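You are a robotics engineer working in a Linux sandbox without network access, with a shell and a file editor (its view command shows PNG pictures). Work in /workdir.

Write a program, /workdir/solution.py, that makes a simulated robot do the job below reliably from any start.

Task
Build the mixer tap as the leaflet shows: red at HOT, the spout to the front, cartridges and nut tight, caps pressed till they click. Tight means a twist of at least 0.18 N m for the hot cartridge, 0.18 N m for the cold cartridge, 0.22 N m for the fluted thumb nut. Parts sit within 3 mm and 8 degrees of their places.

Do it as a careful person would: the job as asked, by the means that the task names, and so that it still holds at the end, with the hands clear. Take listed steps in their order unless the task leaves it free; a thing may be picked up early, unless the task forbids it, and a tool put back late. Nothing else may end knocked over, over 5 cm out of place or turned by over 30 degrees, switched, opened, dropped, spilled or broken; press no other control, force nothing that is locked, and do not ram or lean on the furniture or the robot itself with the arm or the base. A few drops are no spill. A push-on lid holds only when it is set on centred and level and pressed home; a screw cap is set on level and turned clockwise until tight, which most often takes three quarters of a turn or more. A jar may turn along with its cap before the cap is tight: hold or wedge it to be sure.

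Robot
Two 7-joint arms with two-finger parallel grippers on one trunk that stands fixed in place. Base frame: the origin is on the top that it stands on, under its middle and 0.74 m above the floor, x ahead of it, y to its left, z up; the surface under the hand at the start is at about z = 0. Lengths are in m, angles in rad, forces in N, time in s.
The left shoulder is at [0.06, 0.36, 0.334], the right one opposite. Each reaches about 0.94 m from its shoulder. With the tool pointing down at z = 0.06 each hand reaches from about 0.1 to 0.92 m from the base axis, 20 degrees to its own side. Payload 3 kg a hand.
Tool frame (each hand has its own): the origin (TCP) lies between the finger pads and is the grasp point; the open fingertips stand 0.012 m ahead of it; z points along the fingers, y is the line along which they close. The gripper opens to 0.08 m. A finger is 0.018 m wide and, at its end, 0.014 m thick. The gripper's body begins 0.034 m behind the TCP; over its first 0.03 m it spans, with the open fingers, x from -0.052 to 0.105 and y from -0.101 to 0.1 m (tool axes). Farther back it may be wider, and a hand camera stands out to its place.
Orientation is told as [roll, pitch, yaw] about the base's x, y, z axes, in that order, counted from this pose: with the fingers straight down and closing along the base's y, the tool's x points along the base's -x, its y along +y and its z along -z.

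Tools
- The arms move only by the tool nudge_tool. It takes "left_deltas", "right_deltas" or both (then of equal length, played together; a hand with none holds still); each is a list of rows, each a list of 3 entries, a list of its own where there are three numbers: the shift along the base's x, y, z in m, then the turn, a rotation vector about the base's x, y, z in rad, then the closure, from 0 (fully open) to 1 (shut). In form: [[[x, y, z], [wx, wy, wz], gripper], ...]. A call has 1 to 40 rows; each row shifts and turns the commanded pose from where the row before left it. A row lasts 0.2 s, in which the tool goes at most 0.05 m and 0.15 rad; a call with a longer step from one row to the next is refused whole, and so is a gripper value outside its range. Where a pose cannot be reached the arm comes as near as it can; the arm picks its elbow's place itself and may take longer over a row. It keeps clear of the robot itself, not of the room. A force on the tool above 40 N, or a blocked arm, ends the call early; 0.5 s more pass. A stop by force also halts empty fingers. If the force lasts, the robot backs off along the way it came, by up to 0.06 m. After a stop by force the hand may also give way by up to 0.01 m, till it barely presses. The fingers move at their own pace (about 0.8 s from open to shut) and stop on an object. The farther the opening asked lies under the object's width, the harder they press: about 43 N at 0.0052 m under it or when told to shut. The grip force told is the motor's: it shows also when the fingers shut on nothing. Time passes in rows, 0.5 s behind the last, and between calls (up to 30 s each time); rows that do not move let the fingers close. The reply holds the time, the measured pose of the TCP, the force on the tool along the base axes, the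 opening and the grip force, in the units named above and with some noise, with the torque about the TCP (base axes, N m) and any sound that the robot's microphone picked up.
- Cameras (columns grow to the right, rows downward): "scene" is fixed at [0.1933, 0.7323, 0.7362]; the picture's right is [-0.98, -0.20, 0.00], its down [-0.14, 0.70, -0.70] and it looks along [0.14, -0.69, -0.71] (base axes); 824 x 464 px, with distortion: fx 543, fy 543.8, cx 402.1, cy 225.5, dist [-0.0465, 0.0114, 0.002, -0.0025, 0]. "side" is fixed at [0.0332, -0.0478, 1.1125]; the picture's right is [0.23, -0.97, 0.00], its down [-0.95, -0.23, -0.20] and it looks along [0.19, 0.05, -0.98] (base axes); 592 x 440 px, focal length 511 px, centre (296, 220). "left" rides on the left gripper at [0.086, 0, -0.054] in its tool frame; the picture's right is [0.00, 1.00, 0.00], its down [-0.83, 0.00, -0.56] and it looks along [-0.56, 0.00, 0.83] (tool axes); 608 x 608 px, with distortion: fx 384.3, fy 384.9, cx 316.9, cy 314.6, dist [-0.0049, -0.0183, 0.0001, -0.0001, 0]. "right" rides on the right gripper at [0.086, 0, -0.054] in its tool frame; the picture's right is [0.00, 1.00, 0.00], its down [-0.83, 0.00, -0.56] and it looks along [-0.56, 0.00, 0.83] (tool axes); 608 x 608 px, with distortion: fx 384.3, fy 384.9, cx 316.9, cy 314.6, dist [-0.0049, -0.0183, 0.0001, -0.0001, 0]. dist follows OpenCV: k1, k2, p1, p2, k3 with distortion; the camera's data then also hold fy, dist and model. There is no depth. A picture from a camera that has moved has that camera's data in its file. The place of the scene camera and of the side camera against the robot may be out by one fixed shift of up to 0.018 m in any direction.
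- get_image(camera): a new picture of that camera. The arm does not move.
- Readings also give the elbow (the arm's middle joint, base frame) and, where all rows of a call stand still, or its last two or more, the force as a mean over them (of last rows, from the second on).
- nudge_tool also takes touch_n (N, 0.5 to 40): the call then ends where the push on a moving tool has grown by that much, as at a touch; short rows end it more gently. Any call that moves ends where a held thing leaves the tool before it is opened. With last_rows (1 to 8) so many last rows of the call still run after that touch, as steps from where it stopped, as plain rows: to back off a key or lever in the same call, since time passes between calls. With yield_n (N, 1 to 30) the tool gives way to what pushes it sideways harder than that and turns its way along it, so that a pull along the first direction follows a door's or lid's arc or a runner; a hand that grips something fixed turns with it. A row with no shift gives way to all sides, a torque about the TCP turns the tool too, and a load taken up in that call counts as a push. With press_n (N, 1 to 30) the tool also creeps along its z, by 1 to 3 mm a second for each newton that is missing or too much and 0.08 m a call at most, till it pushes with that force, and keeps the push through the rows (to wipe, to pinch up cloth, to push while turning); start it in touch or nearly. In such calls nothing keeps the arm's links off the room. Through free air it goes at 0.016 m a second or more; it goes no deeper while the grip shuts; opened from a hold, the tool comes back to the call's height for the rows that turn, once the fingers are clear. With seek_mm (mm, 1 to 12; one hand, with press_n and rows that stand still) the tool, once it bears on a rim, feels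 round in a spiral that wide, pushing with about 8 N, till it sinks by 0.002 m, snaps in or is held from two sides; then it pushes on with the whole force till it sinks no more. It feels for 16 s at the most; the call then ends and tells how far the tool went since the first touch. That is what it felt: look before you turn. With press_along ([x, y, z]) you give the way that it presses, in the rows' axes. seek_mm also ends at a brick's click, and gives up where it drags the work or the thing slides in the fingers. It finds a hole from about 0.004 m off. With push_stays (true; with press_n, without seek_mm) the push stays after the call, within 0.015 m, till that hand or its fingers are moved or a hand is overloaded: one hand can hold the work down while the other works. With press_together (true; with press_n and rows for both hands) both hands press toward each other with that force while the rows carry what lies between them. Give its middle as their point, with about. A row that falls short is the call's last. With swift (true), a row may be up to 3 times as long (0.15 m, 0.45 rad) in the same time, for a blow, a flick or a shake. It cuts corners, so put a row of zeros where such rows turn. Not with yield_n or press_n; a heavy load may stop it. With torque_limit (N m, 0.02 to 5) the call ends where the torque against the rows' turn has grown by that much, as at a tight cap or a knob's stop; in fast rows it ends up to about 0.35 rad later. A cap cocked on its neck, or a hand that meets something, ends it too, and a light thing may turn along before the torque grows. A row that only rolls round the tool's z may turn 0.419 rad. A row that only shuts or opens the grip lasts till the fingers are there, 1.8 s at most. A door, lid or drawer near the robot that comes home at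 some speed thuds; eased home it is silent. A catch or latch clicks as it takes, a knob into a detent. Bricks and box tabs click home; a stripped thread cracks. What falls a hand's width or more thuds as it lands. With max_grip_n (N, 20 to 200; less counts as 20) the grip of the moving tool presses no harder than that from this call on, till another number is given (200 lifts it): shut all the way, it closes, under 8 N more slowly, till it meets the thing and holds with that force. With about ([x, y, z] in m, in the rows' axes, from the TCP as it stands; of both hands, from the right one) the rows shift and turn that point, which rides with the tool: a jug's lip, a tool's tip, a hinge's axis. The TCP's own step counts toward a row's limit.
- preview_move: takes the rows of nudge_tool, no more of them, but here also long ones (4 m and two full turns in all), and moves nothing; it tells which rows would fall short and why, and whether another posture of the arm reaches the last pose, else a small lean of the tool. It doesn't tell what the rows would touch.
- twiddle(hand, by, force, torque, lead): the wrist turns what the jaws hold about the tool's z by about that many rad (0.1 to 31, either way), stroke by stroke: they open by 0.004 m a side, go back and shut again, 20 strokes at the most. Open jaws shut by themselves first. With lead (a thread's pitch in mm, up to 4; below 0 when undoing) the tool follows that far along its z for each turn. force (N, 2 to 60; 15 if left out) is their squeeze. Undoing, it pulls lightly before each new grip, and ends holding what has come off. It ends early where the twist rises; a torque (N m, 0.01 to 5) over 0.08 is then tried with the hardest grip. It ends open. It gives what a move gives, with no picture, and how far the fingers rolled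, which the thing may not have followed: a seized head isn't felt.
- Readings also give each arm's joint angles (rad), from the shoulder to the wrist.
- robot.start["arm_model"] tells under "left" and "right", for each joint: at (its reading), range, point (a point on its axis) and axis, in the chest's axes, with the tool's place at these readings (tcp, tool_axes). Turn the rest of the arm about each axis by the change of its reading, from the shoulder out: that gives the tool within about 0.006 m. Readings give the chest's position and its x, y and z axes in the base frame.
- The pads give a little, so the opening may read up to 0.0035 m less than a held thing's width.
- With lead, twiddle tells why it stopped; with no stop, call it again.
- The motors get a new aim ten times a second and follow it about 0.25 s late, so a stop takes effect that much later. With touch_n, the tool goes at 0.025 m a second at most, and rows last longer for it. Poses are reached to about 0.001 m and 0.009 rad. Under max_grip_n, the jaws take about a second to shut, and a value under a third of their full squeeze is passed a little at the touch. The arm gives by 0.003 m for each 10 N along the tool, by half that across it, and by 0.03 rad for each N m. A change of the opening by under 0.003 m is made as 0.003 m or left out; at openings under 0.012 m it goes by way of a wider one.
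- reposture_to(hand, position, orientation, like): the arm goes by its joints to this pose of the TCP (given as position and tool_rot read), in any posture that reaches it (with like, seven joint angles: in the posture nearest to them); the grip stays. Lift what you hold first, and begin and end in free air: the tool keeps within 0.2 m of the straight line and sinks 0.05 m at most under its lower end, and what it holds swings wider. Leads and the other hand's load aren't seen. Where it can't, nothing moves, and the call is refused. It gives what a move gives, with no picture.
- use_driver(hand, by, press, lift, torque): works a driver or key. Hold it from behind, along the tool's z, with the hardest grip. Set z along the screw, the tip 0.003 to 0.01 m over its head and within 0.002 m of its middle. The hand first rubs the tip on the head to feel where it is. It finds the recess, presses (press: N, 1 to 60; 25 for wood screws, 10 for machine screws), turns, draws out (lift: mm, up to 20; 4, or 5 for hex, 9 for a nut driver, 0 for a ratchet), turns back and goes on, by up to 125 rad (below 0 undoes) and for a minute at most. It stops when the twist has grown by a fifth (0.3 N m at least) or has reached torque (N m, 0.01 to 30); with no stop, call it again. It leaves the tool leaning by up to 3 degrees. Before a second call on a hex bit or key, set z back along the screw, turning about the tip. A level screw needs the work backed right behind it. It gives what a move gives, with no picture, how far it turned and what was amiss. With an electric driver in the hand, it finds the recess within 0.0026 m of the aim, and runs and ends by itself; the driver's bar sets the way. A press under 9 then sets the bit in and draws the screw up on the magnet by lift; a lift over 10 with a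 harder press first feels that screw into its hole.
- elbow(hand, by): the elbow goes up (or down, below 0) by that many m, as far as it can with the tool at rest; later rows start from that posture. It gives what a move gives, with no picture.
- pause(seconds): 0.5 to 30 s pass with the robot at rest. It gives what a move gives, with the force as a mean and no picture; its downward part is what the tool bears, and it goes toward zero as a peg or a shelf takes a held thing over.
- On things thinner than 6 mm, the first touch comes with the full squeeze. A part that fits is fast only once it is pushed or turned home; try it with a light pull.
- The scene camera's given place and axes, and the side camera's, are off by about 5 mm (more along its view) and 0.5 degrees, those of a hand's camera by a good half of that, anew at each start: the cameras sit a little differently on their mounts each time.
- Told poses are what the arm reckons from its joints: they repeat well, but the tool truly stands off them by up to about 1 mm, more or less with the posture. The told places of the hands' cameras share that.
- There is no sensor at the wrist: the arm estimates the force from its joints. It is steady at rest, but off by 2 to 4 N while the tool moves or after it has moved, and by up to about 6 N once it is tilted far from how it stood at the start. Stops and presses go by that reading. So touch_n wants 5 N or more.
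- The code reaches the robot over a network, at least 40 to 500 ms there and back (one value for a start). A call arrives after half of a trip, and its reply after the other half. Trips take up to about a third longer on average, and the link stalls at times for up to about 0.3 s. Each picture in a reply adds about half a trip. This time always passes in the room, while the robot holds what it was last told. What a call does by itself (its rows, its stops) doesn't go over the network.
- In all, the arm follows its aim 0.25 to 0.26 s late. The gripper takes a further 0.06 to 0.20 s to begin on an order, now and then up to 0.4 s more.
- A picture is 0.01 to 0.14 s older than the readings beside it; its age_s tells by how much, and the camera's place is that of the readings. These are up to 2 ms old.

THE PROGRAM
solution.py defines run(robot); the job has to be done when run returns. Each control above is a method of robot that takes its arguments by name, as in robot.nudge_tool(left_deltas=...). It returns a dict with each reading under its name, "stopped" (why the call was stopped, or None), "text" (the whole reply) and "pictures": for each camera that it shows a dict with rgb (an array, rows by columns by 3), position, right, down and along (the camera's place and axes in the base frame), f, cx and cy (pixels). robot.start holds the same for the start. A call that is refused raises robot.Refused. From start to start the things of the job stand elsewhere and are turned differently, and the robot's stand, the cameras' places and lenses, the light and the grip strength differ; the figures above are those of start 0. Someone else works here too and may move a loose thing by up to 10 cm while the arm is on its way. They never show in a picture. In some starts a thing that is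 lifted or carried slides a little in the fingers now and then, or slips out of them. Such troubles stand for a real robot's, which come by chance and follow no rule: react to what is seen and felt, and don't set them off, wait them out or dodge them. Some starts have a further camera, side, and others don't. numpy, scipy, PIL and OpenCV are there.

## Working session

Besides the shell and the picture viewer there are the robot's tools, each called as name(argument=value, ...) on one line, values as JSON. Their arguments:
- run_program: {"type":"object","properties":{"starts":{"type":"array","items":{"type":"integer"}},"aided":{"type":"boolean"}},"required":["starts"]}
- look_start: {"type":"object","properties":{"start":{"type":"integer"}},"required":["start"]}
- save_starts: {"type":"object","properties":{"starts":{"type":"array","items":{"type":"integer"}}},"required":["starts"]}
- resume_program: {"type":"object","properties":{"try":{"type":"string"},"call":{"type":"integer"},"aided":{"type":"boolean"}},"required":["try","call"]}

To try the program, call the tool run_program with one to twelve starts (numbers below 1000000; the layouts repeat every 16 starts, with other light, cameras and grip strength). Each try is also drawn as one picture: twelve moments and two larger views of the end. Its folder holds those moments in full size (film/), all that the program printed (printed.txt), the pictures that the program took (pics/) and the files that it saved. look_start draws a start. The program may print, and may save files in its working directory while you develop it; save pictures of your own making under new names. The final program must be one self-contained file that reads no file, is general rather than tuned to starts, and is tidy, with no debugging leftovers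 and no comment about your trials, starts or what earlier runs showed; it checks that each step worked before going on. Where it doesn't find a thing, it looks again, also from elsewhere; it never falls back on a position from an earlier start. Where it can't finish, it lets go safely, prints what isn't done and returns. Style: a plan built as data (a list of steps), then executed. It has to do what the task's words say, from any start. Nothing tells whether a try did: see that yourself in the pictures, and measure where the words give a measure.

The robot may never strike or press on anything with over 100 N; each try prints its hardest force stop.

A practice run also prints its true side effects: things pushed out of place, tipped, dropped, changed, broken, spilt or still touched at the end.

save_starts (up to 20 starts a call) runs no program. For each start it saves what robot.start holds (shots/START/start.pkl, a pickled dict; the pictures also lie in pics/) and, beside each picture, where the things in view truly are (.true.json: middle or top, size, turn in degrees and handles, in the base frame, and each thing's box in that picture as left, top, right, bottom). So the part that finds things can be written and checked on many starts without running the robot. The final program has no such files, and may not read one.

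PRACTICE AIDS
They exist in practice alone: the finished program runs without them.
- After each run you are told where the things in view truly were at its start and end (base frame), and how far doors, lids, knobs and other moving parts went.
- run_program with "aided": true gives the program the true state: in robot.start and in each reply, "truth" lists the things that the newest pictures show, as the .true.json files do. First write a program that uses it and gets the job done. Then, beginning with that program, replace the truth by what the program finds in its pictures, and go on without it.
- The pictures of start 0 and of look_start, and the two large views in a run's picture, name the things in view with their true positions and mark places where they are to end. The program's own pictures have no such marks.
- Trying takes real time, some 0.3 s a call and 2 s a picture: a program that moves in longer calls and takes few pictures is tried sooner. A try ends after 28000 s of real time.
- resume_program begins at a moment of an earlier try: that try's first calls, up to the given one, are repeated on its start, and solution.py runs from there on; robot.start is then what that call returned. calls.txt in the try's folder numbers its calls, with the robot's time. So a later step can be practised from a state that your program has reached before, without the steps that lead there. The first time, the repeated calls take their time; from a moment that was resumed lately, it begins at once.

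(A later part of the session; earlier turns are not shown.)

```bash
cd /workdir; ls; ls src dev; wc -l src/*; cat dev/mk.sh; cat src/00_head* src/10_geom* src/20_view*
```

```text
__pycache__
dev
pics
runs
shots
solution.py
src
start0
tmp
dev:
ba.py
base.py
cases.py
crop.py
data.py
drop_job.py
e1.py
e2.py
e3.py
e4.py
e5.py
e6.py
e7.py
e8.py
ed.py
edges.py
evalfall.py
fake.py
falls.py
handfit.py
held.py
hough.py
inject.py
kin.py
lay.py
log.py
man.py
man2.py
mk.sh
mont.py
notes.py
planfall.py
plantest.py
probe_job.py
resift.py
show.py
show.sh
spy.py
st0.py
survey_job.py
trouble.py
truth.py
vis.py
visfall.py

src:
00_head.py
10_geom.py
20_view.py
30_parts.py
35_edges.py
37_fallen.py
40_room.py
45_sift.py
50_arm.py
60_grasp.py
70_job.py
75_steps.py
80_plan.py
    62 src/00_head.py
   164 src/10_geom.py
   230 src/20_view.py
   250 src/30_parts.py
    69 src/35_edges.py
   139 src/37_fallen.py
   159 src/40_room.py
   102 src/45_sift.py
   310 src/50_arm.py
   214 src/60_grasp.py
   377 src/70_job.py
   174 src/75_steps.py
    48 src/80_plan.py
  2298 total
#!/bin/bash
cd /workdir; cat src/00_head.py dev/spy.py $(ls src/*.py | tail -n +2) > solution.py; python -m py_compile solution.py && wc -l solution.py
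"""Builds the mixer tap on its board, part by part, in the leaflet's order."""
import re
from collections import Counter
from contextlib import suppress
from copy import copy
from dataclasses import dataclass, field, replace
from functools import cached_property, lru_cache
from itertools import chain, islice, product, takewhile
from typing import Callable

import cv2
import numpy as np
from numpy.linalg import norm
from scipy.ndimage import maximum_filter
from scipy.optimize import least_squares
from scipy.spatial.transform import Rotation

MM = 0.001
UP = np.array([0.0, 0.0, 1.0])
FINGERS_DOWN = np.diag([-1.0, 1.0, -1.0])

# The robot
JOINT_MARGINS = np.array([0.3, 0.3, 0.3, 0.15, 0.3, 0.2, 0.4])
LINK_RADIUS = 0.065
FULL_OPENING = 0.08
CAMERA_AT = np.array([0.086, 0.0, -0.054])
CAMERA_ALONG = np.array([-0.5625, 0.0, 0.8268])
TRAVEL_HEIGHT = 0.16
LOOK_HEIGHT = 0.055
CARRY_GAP = 0.012
LEANS = (0, 0.2, 0.35, 0.5, 0.65, 0.8, 0.95)
STEEP_LEANS = (-0.55, -0.45, -0.35, -0.2, *LEANS, 1.05, 1.15)
STRAIGHT_DOWN = (0.5, 0.35, 0.65, 0.8, 0.2, 0.95)  # leans of the hand for looking, the best first
SLANTING = (0.05, 0.2, 0.35, 0.5)

# The board, in its own frame: x away from the robot, y toward HOT
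LABEL_AT = (-39 * MM, 78 * MM, 14.1 * MM)
LABEL_HALF = (6.95 * MM, 21.93 * MM)
SEATS = {'hot': (0.0, 78 * MM), 'cold': (0.0, -78 * MM), 'middle': (0.0, 0.0)}
SEAT_PROFILES = {'hot': ((15, 45.4), (10.8, 50.4)), 'cold': ((15, 45.4), (10.8, 50.4)),
                 'middle': ((17, 40), (8.8, 82), (4, 93.6))}  # radius and top of each step, in mm
BOARD_STRIPS = ((-38, -123.5, -38, 123.5, 11, 14), (44, -123.5, 44, 123.5, 11, 14), (3, -89.5, 3, 89.5, 45, 14),
                (-38, -123.5, 44, -123.5, 11, 14), (-38, 123.5, 44, 123.5, 11, 14), (0, -84, 0, 84, 30, 24),
                (-18, 0, -18, 102, 12, 24), (18, 0, 18, 102, 12, 24))  # two ends, radius and top, in mm
BOARD_HALF = (55 * MM, 136 * MM)
RACK_TOP = 16 * MM
LEAFLET_SLOPE = np.radians(60)
LEAFLET_TOP = 0.275


class Trouble(Exception):
    """A step did not go as it should; it may be tried again."""


class Dropped(Trouble):
    """A part has left the hand."""


class Unseated(Trouble):
    """The part that the step before has set on a seat has to be set there anew."""


# ---------------------------------------------------------------- geometry

def turn(axis, angle):
    """Rotation matrices about a unit axis, one for each angle."""
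    k = np.cross(np.eye(3), axis)
    angle = np.asarray(angle, float)[..., None, None]
    return np.eye(3) + np.sin(angle) * k + (1 - np.cos(angle)) * (k @ k)


def apply(rotation, vector):
    return (rotation @ np.asarray(vector)[..., None])[..., 0]


def wrap(angle, period=2 * np.pi):
    return (angle + period / 2) % period - period / 2


def heading(angle):
    return np.stack([np.cos(angle), np.sin(angle)], -1)


def circle(count):
    """Points evenly round the level unit circle."""
    return np.c_[heading(np.arange(count) * 2 * np.pi / count), np.zeros(count)]


def unit(vectors):
    return vectors / (norm(vectors, axis=-1, keepdims=True) + 1e-9)


def dot(a, b):
    return np.sum(a * b, -1, keepdims=True)


def bearing(vector):
    return float(np.arctan2(vector[1], vector[0]))


def point(xy, z):
    return np.array([xy[0], xy[1], z], float)


def grid(*axes):
    """All combinations of the axes' values, one to a row."""
    return np.stack(np.meshgrid(*axes, indexing='ij'), -1).reshape(-1, len(axes))


def span(reach, step):
    count = int(round(reach / step))
    return np.arange(-count, count + 1) * step


def attitude(yaw, lean=0.0):
    """The tool's axes. A lean tips the hand's body away from its camera, with the jaws level."""
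    return turn(UP, yaw) @ turn([0, 1, 0], lean) @ FINGERS_DOWN


@dataclass(frozen=True)
class Pose:
    at: np.ndarray
    yaw: float
    lean: float = 0.0

    @property
    def axes(self):
        return attitude(self.yaw, self.lean)

    def moved(self, shift):
        return replace(self, at=self.at + shift)

    def level(self, z):
        return replace(self, at=point(self.at, z))


def difference(at, axes, goal):
    """The shift and the turn that lead from a place and axes to a pose."""
    return goal.at - at, Rotation.from_matrix(goal.axes @ axes.T).as_rotvec()


def angle_about(axis, u, v):
    return np.arctan2(np.cross(u, v) @ axis, np.sum(u * v, -1) - (u @ axis) * (v @ axis))


def angles_for_dot(axis, u, v, wanted):
    """The two turns of u about the axis after which u.v has the wanted value."""
    middle = angle_about(axis, u, v)
    size = norm(np.cross(u, axis), axis=-1) * norm(np.cross(v, axis), axis=-1)
    cosine = (wanted - (u @ axis) * (v @ axis)) / (size + 1e-12)
    offset = np.arccos(np.where(abs(cosine) <= 1, cosine, np.nan))
    return middle - offset, middle + offset


class Chain:
    """Forward and inverse kinematics of one arm, in the base frame."""

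    def __init__(self, model, chest, chest_axes):
        axes = np.array(chest_axes).T
        self.at = np.array(model['at'])
        self.low, self.high = np.array(model['range']).T
        self.points = np.array(model['point']) @ axes.T + chest
        self.axes = np.array(model['axis']) @ axes.T
        self.axes /= norm(self.axes, axis=1)[:, None]
        self.tcp = axes @ model['tcp'] + chest
        self.tool = Rotation.from_matrix(axes @ np.array(model['tool_axes']).T).as_matrix()
        self.shoulder = self.points[1]
        self.backward = np.ones(7)
        self.backward[4] = np.sign(self.axes[4] @ (self.points[3] - self.points[5]))
        self.backward[6] = np.sign(self.axes[6] @ (self.points[6] - self.tcp))

    def forward(self, joints):
        """The tool's place and axes, and each joint's place and axis."""
        rotation = np.eye(3)
        place = self.points[0] + np.zeros(joints.shape[:-1] + (3,))
        places, axes = [], []
        for i, following in enumerate([*self.points[1:], self.tcp]):
            rotation = rotation @ turn(self.axes[i], joints[..., i] - self.at[i])
            places.append(place)
            axes.append(rotation @ self.axes[i])
            place = place + rotation @ (following - self.points[i])
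        return place, rotation @ self.tool, np.stack(places, -2), np.stack(axes, -2)

    def inverse(self, pose, samples=160):
        """The postures that reach a pose, found by sweeping the last joint."""
        a, (_, shoulder, _, elbow, _, wrist, flange) = self.axes, self.points
        d7 = np.linspace(self.low[6], self.high[6], samples) - self.at[6]
        r7 = pose.axes @ self.tool.T
        r6 = r7 @ turn(a[6], -d7)
        back = shoulder - (pose.at + r7 @ (flange - self.tcp) + r6 @ (wrist - flange))
        upper, lower = shoulder - elbow, wrist - elbow
        found = []
        for d4 in angles_for_dot(a[3], lower, upper, (upper @ upper + lower @ lower - np.sum(back ** 2, -1)) / 2):
            from_forearm = apply(turn(a[3], -d4), upper) - lower
            from_hand = apply(r6.swapaxes(1, 2), back)
            for d6 in angles_for_dot(a[5], from_hand, a[4], from_forearm @ a[4]):
                d5 = angle_about(a[4], apply(turn(a[5], d6), from_hand), from_forearm)
                r3 = r6 @ turn(a[5], -d6) @ turn(a[4], -d5) @ turn(a[3], -d4)
                for d2 in angles_for_dot(a[1], a[2], a[0], r3 @ a[2] @ a[0]):
                    d1 = angle_about(a[0], turn(a[1], d2) @ a[2], r3 @ a[2])
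                    d3 = angle_about(a[2], a[3], turn(a[1], -d2) @ turn(a[0], -d1) @ r3 @ a[3])
                    found.append(np.stack([d1, d2, d3, d4, d5, d6, d7], -1))
        middle = (self.low + self.high) / 2
        joints = wrap(np.vstack(found) + self.at - middle) + middle
        return joints[np.all((joints > self.low) & (joints < self.high), 1)]

    def strain(self, joints):
        """How awkward postures are: twisted out of the arm's plane, or near the joints' ends."""
        margin = np.minimum(joints - self.low, self.high - joints)
        near_end = np.clip(1 - margin / JOINT_MARGINS, 0, None) ** 2
        twist = abs(joints[..., 2]) + 0.5 * abs(joints[..., 4])
        return twist + 3 * near_end.sum(-1) + 3 * np.clip(0.6 - joints[..., 3], 0, None)

    def links(self, joints):
        """Centres of balls of LINK_RADIUS that enclose the arm from the shoulder to the hand."""
        _, _, p, a = self.forward(joints)
        p, a = np.moveaxis(p, -2, 0), np.moveaxis(a * self.backward[:, None], -2, 0)
        balls = [p[1] + side * a[1] for side in (-0.06, 0, 0.06)]
        balls += [p[1] + share * (p[2] - p[1]) for share in (0.3, 0.6, 0.85)]
        balls += [p[3] + side * a[3] for side in (-0.055, 0, 0.055)]
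        balls += [p[5] + back * a[4] for back in (0.3, 0.22)]
        balls += [p[5] + back * a[4] + side * a[5] for back in (0.11, 0) for side in (-0.05, 0.05)]
        balls += [p[6] + along * a[6] for along in (0.085, 0.15)]
        return np.stack(balls, -2)


# ---------------------------------------------------------------- pictures

class View:
    """One picture of a hand's camera, with the camera's true place on its mount."""

    def __init__(self, picture, mount, opening):
        self.rgb = picture['rgb']
        self.opening = opening
        self.focal = float(picture['f']), float(picture.get('fy', picture['f']))
        self.centre = float(picture['cx']), float(picture['cy'])
        self.lens = [float(k) for k in picture.get('dist', [0] * 5)]
        told = np.array([picture['right'], picture['down'], picture['along']]).T
        self.told_axes = Rotation.from_matrix(told).as_matrix()
        self.told_origin = np.array(picture['position'])
        self.tinted = lru_cache(None)(lambda tint: np.ascontiguousarray(tint(self.tones)))
        self.remount(mount)

    def remount(self, mount):
        self.origin = self.told_origin + self.told_axes @ mount[:3]
        self.axes = self.told_axes @ Rotation.from_rotvec(mount[3:]).as_matrix()

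    def from_tool(self, points):
        """Points given in the tool's frame, in the base frame."""
        camera = np.array([[0, 1, 0], np.cross(CAMERA_ALONG, [0, 1, 0]), CAMERA_ALONG])
        return self.told_origin + (points - CAMERA_AT) @ (self.told_axes @ camera).T

    @cached_property
    def tones(self):
        """The colours, balanced on the white of the fingers and scaled so that a middling one is 1."""
        tones = cv2.GaussianBlur(np.sqrt(self.rgb.astype(np.float32) / 255), (0, 0), 0.6)
        aside = self.opening / 2 + np.array([17, 19, 21]) * MM
        white = np.median(sample(tones, self.project(self.from_tool(
            grid([8 * MM], np.r_[aside, -aside], np.array([-24, -22, -20]) * MM)))), 0)
        balance = np.clip(white / max(white[1], 1e-3), 0.88, 1.08)
        return tones / (balance * np.median(tones[::4, ::4, 1])).astype(np.float32)

    @cached_property
    def slopes(self):
        return [cv2.Sobel(self.tones, cv2.CV_32F, *order, ksize=3) / 8 for order in ((1, 0), (0, 1))]

    @cached_property
    def unhidden(self):
        """1 where the picture shows the room, 0 on the fingers and along the edge."""
        mask = np.zeros(self.rgb.shape[:2], np.uint8)
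        mask[3:-3, 3:-3] = 1
        for box in finger_boxes(self.opening):
            outline = self.project(self.from_tool(grid(*np.reshape(box, (3, 2)))))
            cv2.fillConvexPoly(mask, cv2.convexHull(outline.astype(np.int32)), 0)
        return mask.astype(np.float32)

    def veiled(self, posts, share):
        """The same view, in which what stands in these solids counts only by that share."""
        view, veil = copy(self), np.ones_like(self.unhidden)
        for *ends, radius, top in posts:
            corners = [point(xy, z) + (radius + MM) * circle(12) for xy in np.reshape(ends, (2, 2)) for z in (0, top)]
            cv2.fillConvexPoly(veil, cv2.convexHull(self.project(np.vstack(corners)).astype(np.int32)), share)
        view.unhidden = self.unhidden * veil
        return view

    def project(self, points):
        local = (points - self.origin.astype(points.dtype)) @ self.axes.astype(points.dtype)
        depth = np.maximum(local[..., 2], 1e-3)
        x, y = np.clip(local[..., 0] / depth, -1.3, 1.3), np.clip(local[..., 1] / depth, -1.3, 1.3)
        k1, k2, p1, p2, k3 = self.lens
        r2 = x * x + y * y
        scale = 1 + r2 * (k1 + r2 * (k2 + r2 * k3))
        u = x * scale + 2 * p1 * x * y + p2 * (r2 + 2 * x * x)
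        v = y * scale + 2 * p2 * x * y + p1 * (r2 + 2 * y * y)
        return np.stack([u * self.focal[0] + self.centre[0], v * self.focal[1] + self.centre[1]], -1)

    def sees(self, points):
        return sample(self.unhidden, self.project(points)) > 0.99


def sample(image, pixels):
    """The image's values at these pixels, interpolated; 0 outside it."""
    flat = pixels.reshape(-1, 2).astype(np.float32)
    padded = np.resize(flat, (-(-len(flat) // 1024), 1024, 2))
    values = cv2.remap(image, padded, None, cv2.INTER_LINEAR)
    return values.reshape(-1, *image.shape[2:])[:len(flat)].reshape(pixels.shape[:-1] + image.shape[2:])


class Area:
    """A grid over a part of the table, on which pictures are laid out as seen from straight above."""

    def __init__(self, middle, reach, step):
        self.step = step
        xs, ys = (m + span(r, step) for m, r in zip(middle, np.broadcast_to(reach, 2)))
        self.xy = grid(xs, ys).reshape(len(xs), len(ys), 2).astype(np.float32)

    def points(self, z):
        return np.dstack([self.xy, np.broadcast_to(np.float32(z), self.xy.shape[:2])])

    def lay_out(self, view, z):
        """The view's colours on the level plane at this height, and where it shows that plane."""
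        pixels = view.project(self.points(z))
        return sample(view.tones, pixels), sample(view.unhidden, pixels) > 0.99

    def value_at(self, values, xy):
        return sample(values, ((xy - self.xy[0, 0]) / self.step)[..., ::-1])

    def peaks(self, values, apart, count):
        """The highest local maxima above 0, as pairs of a value and a place."""
        found = np.argwhere((values == maximum_filter(values, int(apart / self.step))) & (values > 0))
        found = found[np.argsort(-values[tuple(found.T)])[:count]]
        return [(float(values[i, j]), self.xy[i, j].astype(float)) for i, j in found]


def red(tones):
    return tones[..., 0] - np.maximum(tones[..., 1], tones[..., 2])


def blue(tones):
    return tones[..., 2] - np.maximum(tones[..., 0], tones[..., 1])


def pale(tones):
    return 2 * np.minimum(tones[..., 0], tones[..., 2]) - tones[..., 1]


def dark(tones):
    return -np.maximum(tones[..., 0], tones[..., 1])


def golden(tones):
    return np.minimum(tones[..., 0], tones[..., 1]) - tones[..., 2]


def brown(tones):
    return np.minimum(2 * (tones[..., 0] - tones[..., 1]), 2 * (tones[..., 1] - tones[..., 2]))


# ---------------------------------------------------------------- the board

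@dataclass(frozen=True, eq=False)
class Board:
    xy: np.ndarray
    yaw: float

    def place(self, local):
        return np.asarray(local) @ turn(UP, self.yaw).T + point(self.xy, 0)

    def seat(self, name):
        return self.place(point(SEATS[name], 0))[:2]

    def posts(self):
        """The wood and the plate in strips, and the steps of the seats."""
        posts = [post(self.place([x0, y0, 0]), radius, top, self.place([x1, y1, 0]))
                 for x0, y0, x1, y1, radius, top in np.multiply(BOARD_STRIPS, MM)]
        return posts + [post(self.seat(seat), radius * MM, top * MM)
                        for seat, steps in SEAT_PROFILES.items() for radius, top in steps]


def spot_board(view, near):
    """The board by its red and its blue label, or None."""
    area = Area(near, 0.45, 1.5 * MM)
    tones, _ = area.lay_out(view, LABEL_AT[2])
    reds, blues = (cv2.blur(np.clip(tint(tones), 0, None), (7, 7)) for tint in (red, blue))
    along = LABEL_AT[1] + np.linspace(-0.75, 0.75, 9)[:, None] * LABEL_HALF[1]
    best, board = 0.06, None
    for _, hot in area.peaks(cv2.blur(reds, (17, 17)), 0.03, 10):
        for _, cold in area.peaks(cv2.blur(blues, (17, 17)), 0.03, 6):
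            if abs(norm(hot - cold) - 2 * LABEL_AT[1]) < 0.025:
                way, middle = (hot - cold) / norm(hot - cold), (hot + cold) / 2
                score = min(np.sort(area.value_at(reds, middle + along * way))[2] / 2,
                            np.sort(area.value_at(blues, middle - along * way))[2])
                if score > best:
                    yaw = bearing(way) - np.pi / 2
                    best, board = score, Board(middle - LABEL_AT[0] * heading(yaw), yaw)
    return board


def label_outline(side):
    """Points along the edges of a label, and the outward direction at each."""
    points, outward = [], []
    for across, count in ((0, 14), (1, 6)):
        for sign in (-1, 1):
            edge = np.zeros((count, 3))
            edge[:, across] = sign
            outward.append(edge.copy())
            edge[:, 1 - across] = np.linspace(-0.8, 0.8, count)
            points.append(edge * [*LABEL_HALF, 0] + np.multiply(LABEL_AT, [1, side, 1]))
    return np.vstack(points), np.vstack(outward)


def label_edges(view, board, side, window):
    """Where a label's edges show near their expected place: points, pixels and edge normals."""
    points, outward = label_outline(side)
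    pixels = view.project(board.place(points))
    ahead = view.project(board.place(points + 0.1 * MM * np.cross(UP, outward))) - pixels
    normals = ahead[:, ::-1] * [-1, 1] / (norm(ahead, axis=1)[:, None] + 1e-9)
    normals *= np.sign(np.sum(normals * (view.project(board.place(points + MM * outward)) - pixels), 1))[:, None]
    steps = span(window + 1, 0.25)
    tones = sample(view.tones, pixels[:, None] + normals[:, None] * steps[:, None])
    tint = tones[..., 0] - tones[..., 1] if side > 0 else tones[..., 2] - tones[..., 0]
    fall = tint[:, :-8] - tint[:, 8:]
    near_peak = abs(np.arange(fall.shape[1]) - fall.argmax(1)[:, None]) < 8
    weights = np.clip(fall - 0.6 * fall.max(1)[:, None], 0, None) * near_peak
    offsets = weights @ steps[4:-4] / (weights.sum(1) + 1e-9)
    good = (fall.max(1) > 0.07) & (abs(offsets) < window - 0.3) & view.sees(board.place(points))
    good &= good.mean() > 0.6
    return points[good], (pixels + normals * offsets[:, None])[good], normals[good]


def fit_mount_and_board(views, board):
    """The camera's true place on its hand and the board's place, from the labels in several views."""
    usual = np.array([5 * MM] * 3 + [0.006] * 3)
    state = np.r_[np.zeros(6), board.xy, board.yaw]

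    def misfit(trial):
        misses = [trial[:6] / usual]
        for view, points, pixels, normals in edges:
            view.remount(trial[:6])
            misses.append(np.sum((view.project(Board(trial[6:8], trial[8]).place(points)) - pixels) * normals, 1))
        return np.concatenate(misses)

    for window in (14, 14, 10, 6, 4, 2.5, 2):
        for view in views:
            view.remount(state[:6])
        edges = [(view, *label_edges(view, Board(state[6:8], state[8]), side, window))
                 for view in views for side in (1, -1)]
        fit = least_squares(misfit, state, loss='soft_l1', f_scale=max(0.3, window / 8), x_scale=MM)
        state = fit.x
    if len(fit.fun) < 200 or np.median(abs(fit.fun)) > 0.5:
        raise Trouble('the labels on the board do not show clearly')
    for view in views:
        view.remount(state[:6])
    return state[:6], Board(state[6:8], state[8])
```

```bash
cd /workdir; cat src/30_parts* src/35_edges*
```

```text
# ---------------------------------------------------------------- the parts

@dataclass(frozen=True, eq=False)
class Kind:
    """A kind of part. Lengths are in mm, heights count from its foot, and limbs run along its x."""
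    name: str
    count: int
    radius: float
    height: float
    tint: Callable      # the colour in which it stands out
    drum: tuple         # radius, lower and upper end of its body in that colour
    face: float         # the height of its upper face
    bands: tuple        # pairs of radii: one on the face, one off it
    rims: tuple         # radius and height of its sharp round edges, as seen from above
    under: tuple        # the same from below; none where both ends are alike
    tips: float         # the height to which the fingertips come down on it
    width: float        # what the jaws read on it
    racked: float = 0   # the height of its foot where it comes on a rack
    brass: tuple = ()   # further drums, of brass
    hole: float = 0     # the radius of the hole through a thin ring
    limbs: int = 0      # how many stand out round it, evenly spaced
    limb: tuple = ()    # distance, height and radius along one of them
    nozzle: tuple = ()  # the same for what hangs from its end
    flats: int = 0      # how many flats it has for the jaws
    squashed: float = 0  # what the jaws read on a soft ring with nothing inside it
    grip: float = 200   # the hardest that it may be gripped, in N

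    @property
    def middle(self):
        return UP * (self.drum[1] + self.drum[2]) / 2 * MM

    def limb_points(self, aside, lift):
        """Points along every limb, moved by these shares of its radius, and the way that each limb runs."""
        path = np.array(self.limb, float)
        along = np.linspace(path[0, 0], path[-1, 0], 24 // self.limbs)
        height, radius = (np.interp(along, path[:, 0], path[:, i]) for i in (1, 2))
        points = np.c_[along, aside * radius, height + lift * radius] * MM
        ways = np.gradient(points, axis=0)
        turns = turn(UP, np.arange(self.limbs) * 2 * np.pi / self.limbs)
        return [np.vstack(v @ turns.swapaxes(1, 2)) for v in (points, ways / norm(ways, axis=1)[:, None])]

    def footprint(self, yaw):
        """Points round the ground that it covers."""
        points = [np.zeros(3), self.radius * MM * circle(10)]
        if self.limbs:
            points.append(self.limb_points(0, 0)[0][2::3] * [1.2, 1.2, 0])
        return np.vstack(points) @ turn(UP, yaw).T

    def balls(self):
        """The middles and radii of balls that make up its limbs."""
        found = [[x, 0, z, radius] for x, z, radius in self.nozzle] * np.full((1, 4), MM) if self.nozzle else np.zeros((0, 4))
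        if self.limbs:
            core, side = (self.limb_points(aside, 0)[0][1::2] for aside in (0, 1))
            found = np.vstack([found, np.c_[core, norm(side - core, axis=1)]])
        return found[:, :3], found[:, 3]

    @lru_cache(None)
    def hull(self, share=1.0):
        """Points all round its outside, or round this share of its thickness."""
        rims = [MM * (share * radius * circle(12) + end * UP) for radius, *ends in (self.drum, *self.brass) for end in ends]
        return np.vstack(rims + [at + share * radius * np.r_[np.eye(3), -np.eye(3)] for at, radius in zip(*self.balls())])


def cartridge(name, tint):
    return Kind(name, 1, 14.5, 56.5, tint, (12, 21, 30.2), 30, ((8.5, 18),), ((4, 55.4), (12, 30.2)), ((7, 0),), 14, 24,
                racked=6, brass=((13, 10, 21), (7, 0, 10), (4, 30, 56)), flats=6)


def cap(name, tint):
    return Kind(name, 1, 11, 12, tint, (11, 0, 10), 10, ((8, 14.5), (1, 14.5)), ((11, 10),), ((11, 0), (4.2, 0)), 0, 20.7)


KINDS = {kind.name: kind for kind in (
    Kind('spout', 1, 18, 32, pale, (18, 0, 31), 31.5, ((13, 6), (15.5, 21)), ((9.4, 30.6), (18, 30.6), (10.6, 32)),
         ((18, 0), (9.4, 0)), 22, 35.2, limbs=1, limb=((22, 14.5, 7.5), (45, 17, 7.5), (72, 36, 7.5), (95, 38, 7.5)),
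         nozzle=((108, 10, 9.5), (107, 30, 8))),
    Kind('handle', 2, 15, 14, pale, (13.6, 0, 13), 13, ((10.5, 5.5),), ((8, 13), (13.6, 12), (12, 14)), ((13.6, 0), (8, 0)),
         0, 27.6, limbs=4, limb=((16.5, 7, 3.7), (20.5, 7, 3.7), (23.5, 7, 5), (26, 7, 5))),
    cartridge('hot cartridge', red),
    cartridge('cold cartridge', blue),
    Kind('flange', 2, 26, 10, pale, (25.5, 0, 9.5), 9.5, ((18, 13), (22, 27.5)), ((15.6, 9.7), (24.6, 9.2)),
         ((15.6, 0), (26, 0)), 0, 50.3),
    Kind('slip ring', 2, 17, 5, pale, (17, 0, 5), 5, ((12.5, 6), (14.5, 20)), ((9.4, 4.4), (17, 4.8)), (), 0, 32.5,
         racked=24, hole=9.4),
    Kind('seal', 2, 15.2, 5.5, dark, (14.8, 2, 3.5), 4, ((13.3, 5.5), (13.3, 18.5)), ((15.2, 2.5), (11.6, 3.6)), (), 0.5, 28.6,
         racked=24, hole=11.6, squashed=13.5, grip=20),
    Kind('bell', 2, 20.5, 43, pale, (20, 0, 41), 42, ((7.5, 2), (14.5, 22)), ((4.8, 43), (19.2, 40), (16, 43)),
         ((20.5, 0), (18, 0)), 29, 39.5),
    Kind('bush', 2, 7.5, 12.5, pale, (7.5, 0, 12.5), 12, ((6, 2), (6, 10.5)), ((4.4, 12), (7.5, 12)), (), 0, 14.1),
    cap('red cap', red),
    cap('blue cap', blue),
    Kind('nut', 1, 17, 20.5, pale, (16.5, 0, 16), 15, ((11, 20), (2, 20)), ((16.5, 13.5), (12.8, 17.5)), ((17, 0), (4.5, 0)),
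         5, 33))}


@dataclass(eq=False)
class Part:
    kind: Kind
    foot: np.ndarray
    yaw: float = 0.0
    score: float = 0.0

    def posts(self):
        kind, z = self.kind, self.foot[2]
        if kind.flats:
            return [post(self.foot, kind.radius * MM, z + kind.face * MM), post(self.foot, 4.5 * MM, z + kind.height * MM)]
        posts = [post(self.foot, kind.radius * MM, z + kind.height * MM)]
        for i in range(kind.limbs):
            way = MM * heading(self.yaw + i * 2 * np.pi / kind.limbs)
            for (start, _, _), (end, height, radius) in zip(kind.limb, kind.limb[1:]):
                end += 15 * (end > 90)
                posts.append(post(self.foot[:2] + start * way, radius * MM, z + (height + radius) * MM,
                                  self.foot[:2] + end * way))
        return posts


@dataclass(eq=False)
class Rack:
    xy: np.ndarray
    yaw: float

    def posts(self):
        along, across = heading(self.yaw), heading(self.yaw + np.pi / 2)
        posts = [post(self.xy + aside * across - 0.068 * along, 0.009, RACK_TOP, self.xy + aside * across + 0.068 * along)
                 for aside in (-0.016, 0, 0.016)]
        return posts + [post(self.xy + end * along, 0.0125, 0.024) for end in (-0.054, 0.054)]

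    def holds(self, xy):
        return min(norm(self.xy + place * heading(self.yaw) - xy[:2]) for place in (-0.054, 0, 0.054)) < 0.012


# ---------------------------------------------------------------- finding things

def steepness(view, points):
    """The weight of a view at these points: the more, the more steeply it looks down on them."""
    rays = points - view.origin.astype(points.dtype)
    return (rays[..., 2] ** 2 / np.sum(rays ** 2, -1)) ** 3


def contrast(kind, on, off):
    """How well points on a part stand out from points off it, from -1 to 1."""
    return np.clip((on - off) / (0.3 if kind.tint is red else 0.15), -1, 1)


def face_map(views, area, kind, foot):
    """For each place in the area, how much it looks like this kind's face; and whether any view shows it."""
    z, (rows, columns) = foot + kind.face * MM, area.xy.shape[:2]
    margin = int(np.max(kind.bands) * MM / area.step) + 1
    ways = heading(np.arange(16) * np.pi / 8 + 0.1) * MM / area.step
    total, weight = 0, 0
    for view in views:
        tones, seen = area.lay_out(view, z)
        values = np.pad(kind.tint(tones), margin)

        def ring(radius):
            return [values[i:i + rows, j:j + columns] for i, j in np.rint(margin + ways * radius).astype(int)]

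        score = np.min([sum(contrast(kind, *pair) for pair in zip(ring(on), ring(off))) for on, off in kind.bands], 0)
        share = cv2.erode(seen.astype(np.uint8), np.ones((2 * margin - 3,) * 2)) * steepness(view, area.points(z))
        total, weight = total + share * score / len(ways), weight + share
    return total / (weight + 0.01), weight > 0.1


def limb_fit(views, kind, foot):
    """The turn at which limbs show best round a face, and how well they show."""
    yaws = np.arange(0, 2 * np.pi / kind.limbs, 0.02)
    turns = turn(UP, yaws).swapaxes(1, 2)
    middle, left, right = (kind.limb_points(aside, lift)[0] @ turns + foot for aside, lift in ((0, 0.5), (2, 0), (-2, 0)))
    total, weight = 0, 0
    for view in views:
        on, *off = (kind.tint(sample(view.tones, view.project(points))) for points in (middle, left, right))
        share = (view.sees(left) & view.sees(right)) * steepness(view, middle)
        total, weight = total + np.sum(share * contrast(kind, on, np.maximum(*off)), 1), weight + share.sum(1)
    scores = total / (weight + 0.5)
    near_best = np.clip(scores - 0.8 * scores.max(), 0, None)
    return np.angle(near_best @ np.exp(1j * kind.limbs * yaws)) / kind.limbs, scores.max()


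def spindle_shows(views, kind, foot):
    """How well a brass spindle shows over the middle of a coloured face."""
    tip = foot + UP * (kind.height - 2) * MM
    collar = foot + (8.5 * circle(8) + kind.face * UP) * MM
    scores = [np.median(contrast(kind, *(kind.tint(sample(view.tones, view.project(p))) for p in (collar, tip))))
              + np.clip(brown(sample(view.tones, view.project(tip))) / 0.1, -1, 0)
              for view in views if view.sees(tip)]
    return np.median(scores) if scores else 0.0


def candidates(views, area, kind, foot, allowed=True):
    """Places in the area that look like an upright part of this kind with its foot at that height."""
    scores, _ = face_map(views, area, kind, foot)
    parts = []
    for score, xy in area.peaks(scores * allowed, 0.02, 40):
        if score > 0.55:
            part = Part(kind, point(xy, foot), score=score)
            if kind.limbs:
                part.yaw, shown = limb_fit(views, kind, part.foot)
                part.score = min(score, shown + 0.3)
            if kind.flats:
                part.score = min(score, spindle_shows(views, kind, part.foot) + 0.3)
            parts.append(part)
    return sorted(parts, key=lambda part: -part.score)


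def blend(views, area, z, tint):
    """One tint on a level plane, from all views together."""
    total, weight = 0, 1e-9
    for view in views:
        tones, seen = area.lay_out(view, z)
        share = seen * steepness(view, area.points(z))
        total, weight = total + share * tint(tones), weight + share
    return total / weight


def find_racks(views, area, allowed):
    """The wooden racks, as oblongs of brown."""
    wood = np.where(allowed, np.clip(blend(views, area, RACK_TOP, brown) / 0.1, 0, 1), 0).astype(np.float32)
    offsets = span(0.09, area.step)
    yaws = np.arange(0, np.pi, np.pi / 60)
    scores = []
    for yaw in yaws:
        along, across = abs(grid(offsets, offsets) @ heading(np.array([yaw, yaw + np.pi / 2])).T).T
        inside, near = (along < 0.075) & (across < 0.024), (along < 0.085) & (across < 0.034)
        edge = inside & ((along > 0.07) | (across > 0.015))
        kernel = edge / edge.sum() - (near & ~inside) / (near & ~inside).sum()
        scores.append(cv2.filter2D(wood, -1, kernel.reshape(len(offsets), -1)))
    best = np.argmax(scores, 0).astype(np.float32)
    return [Rack(xy, yaws[int(round(float(area.value_at(best, xy))))])
            for score, xy in area.peaks(np.max(scores, 0), 0.09, 2) if score > 0.55]


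def find_leaflet(views, board):
    """The two ends of the foot of the leaflet, which stands behind the board; None where it doesn't show."""
    area = Area(board.xy + [0.25, 0], (0.17, 0.55), 2 * MM)
    paleness = blend(views, area, 0.0, lambda tones: tones[..., 0] + pale(tones))
    paper = (paleness > np.median(paleness[:40]) + 0.6).astype(np.uint8)
    paper = cv2.morphologyEx(paper, cv2.MORPH_CLOSE, np.ones((5, 5)))
    count, labels, stats, _ = cv2.connectedComponentsWithStats(paper)
    if count < 2 or stats[1:, cv2.CC_STAT_AREA].max() < 3000:
        return None
    paper = labels == 1 + stats[1:, cv2.CC_STAT_AREA].argmax()
    columns = np.flatnonzero(paper.any(0))
    x, y = area.xy[paper.argmax(0)[columns], columns].T
    half = len(x) // 3
    slope = np.median((x[half:] - x[:-half]) / (y[half:] - y[:-half]))
    offset = np.median(x - slope * y)
    on_foot = y[x - slope * y - offset < 0.008]
    return np.array([[offset + slope * end, end] for end in (on_foot.min(), on_foot.max())], float)


# ---------------------------------------------------------------- measuring closely

def outline(kind, feet, axes, origin):
    """Points on the edges of a part, for many poses, as seen from the origin; and the way each edge runs."""
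    ring = circle(40)
    back = axes.swapaxes(-1, -2)
    points = np.vstack([MM * (radius * ring + height * UP) for radius, height in kind.rims]) @ back + feet[:, None]
    ways = np.broadcast_to(np.tile(np.cross(UP, ring), (len(kind.rims), 1)) @ back, points.shape)
    if kind.limbs:
        core, along = kind.limb_points(0, 0)
        radius = norm(kind.limb_points(1, 0)[0] - core, axis=1)[:, None]
        core = core @ back + feet[:, None]
        along = np.broadcast_to(along @ back, core.shape)
        aside = np.cross(along, core - origin)
        aside *= radius / norm(aside, axis=-1, keepdims=True)
        points, ways = np.hstack([points, core + aside, core - aside]), np.hstack([ways, along, along])
    return points, ways


def edge_slopes(view, points, ways):
    """How steeply the picture changes across and along edges at these points, and whether it shows them."""
    pixels = view.project(points)
    du, dv = np.split(unit(view.project(points + 0.2 * MM * ways) - pixels), 2, -1)
    by_u, by_v = (sample(slope, pixels) for slope in view.slopes)
    return norm(by_u * dv - by_v * du, axis=-1), norm(by_u * du + by_v * dv, axis=-1), sample(view.unhidden, pixels)


def edge_fit(view, kind, feet, axes):
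    """For many poses of an upright part, how sharply the picture shows edges where the part has them."""
    across, _, seen = edge_slopes(view, *outline(kind, feet, axes, view.origin))
    return np.sum(seen * np.sqrt(across), -1) / (0.9 * seen.sum(-1) + 0.1 * seen.shape[-1])


def search(score, reaches, steps):
    """The offsets at which a score is highest, first on a grid and then ever more finely; and that score."""
    offsets, steps = grid(*map(span, reaches, steps)), np.array(steps, float)
    for _ in range(5):
        scores = np.concatenate([score(some) for some in np.array_split(offsets, len(offsets) // 1000 + 1)])
        best, steps = offsets[scores.argmax()], steps / 2
        offsets = best + grid(*map(span, 2 * steps * (np.array(reaches) > 0), steps))
    return best, float(scores.max())


def refine(view, part, aside=0.0, height=0.0, yaw=0.0):
    """An upright part, moved and turned by up to so much to where its edges show best."""
    def score(offsets):
        return edge_fit(view, part.kind, part.foot + offsets[:, :3], turn(UP, part.yaw + offsets[:, 3]))

    reaches = [aside, aside, height, yaw * bool(part.kind.limbs)]
    best, sharpness = search(score, reaches, [0.5 * MM, 0.5 * MM, 0.7 * MM, 0.03])
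    return Part(part.kind, part.foot + best[:3], part.yaw + best[3], sharpness)


def seal_sits(view, part):
    """Whether the brass ring of a seat shows all round, with black rubber round it."""
    ring = circle(24)
    tones = sample(view.tones, view.project(part.foot + MM * (np.multiply.outer([8, 9, 10, 11, 13.5], ring) + 4.2 * UP)))
    return (tones[:4, :, 0] - tones[:4, :, 2]).max(0).min() > 0.12 and np.median(-dark(tones[4])) < 0.92


def face_shows(view, part):
    """How well the upper face of a part stands out where it is taken to be, from -1 to 1."""
    kind, ring = part.kind, circle(24)
    on, off = np.moveaxis(part.foot + MM * (np.multiply.outer(kind.bands, ring) + kind.face * UP), 1, 0)
    seen = view.sees(on) & view.sees(off)
    scores = contrast(kind, *(kind.tint(sample(view.tones, view.project(points))) for points in (on, off)))
    return float(np.min(np.sum(scores * seen, 1) / (seen.sum(1) + 1)))
```

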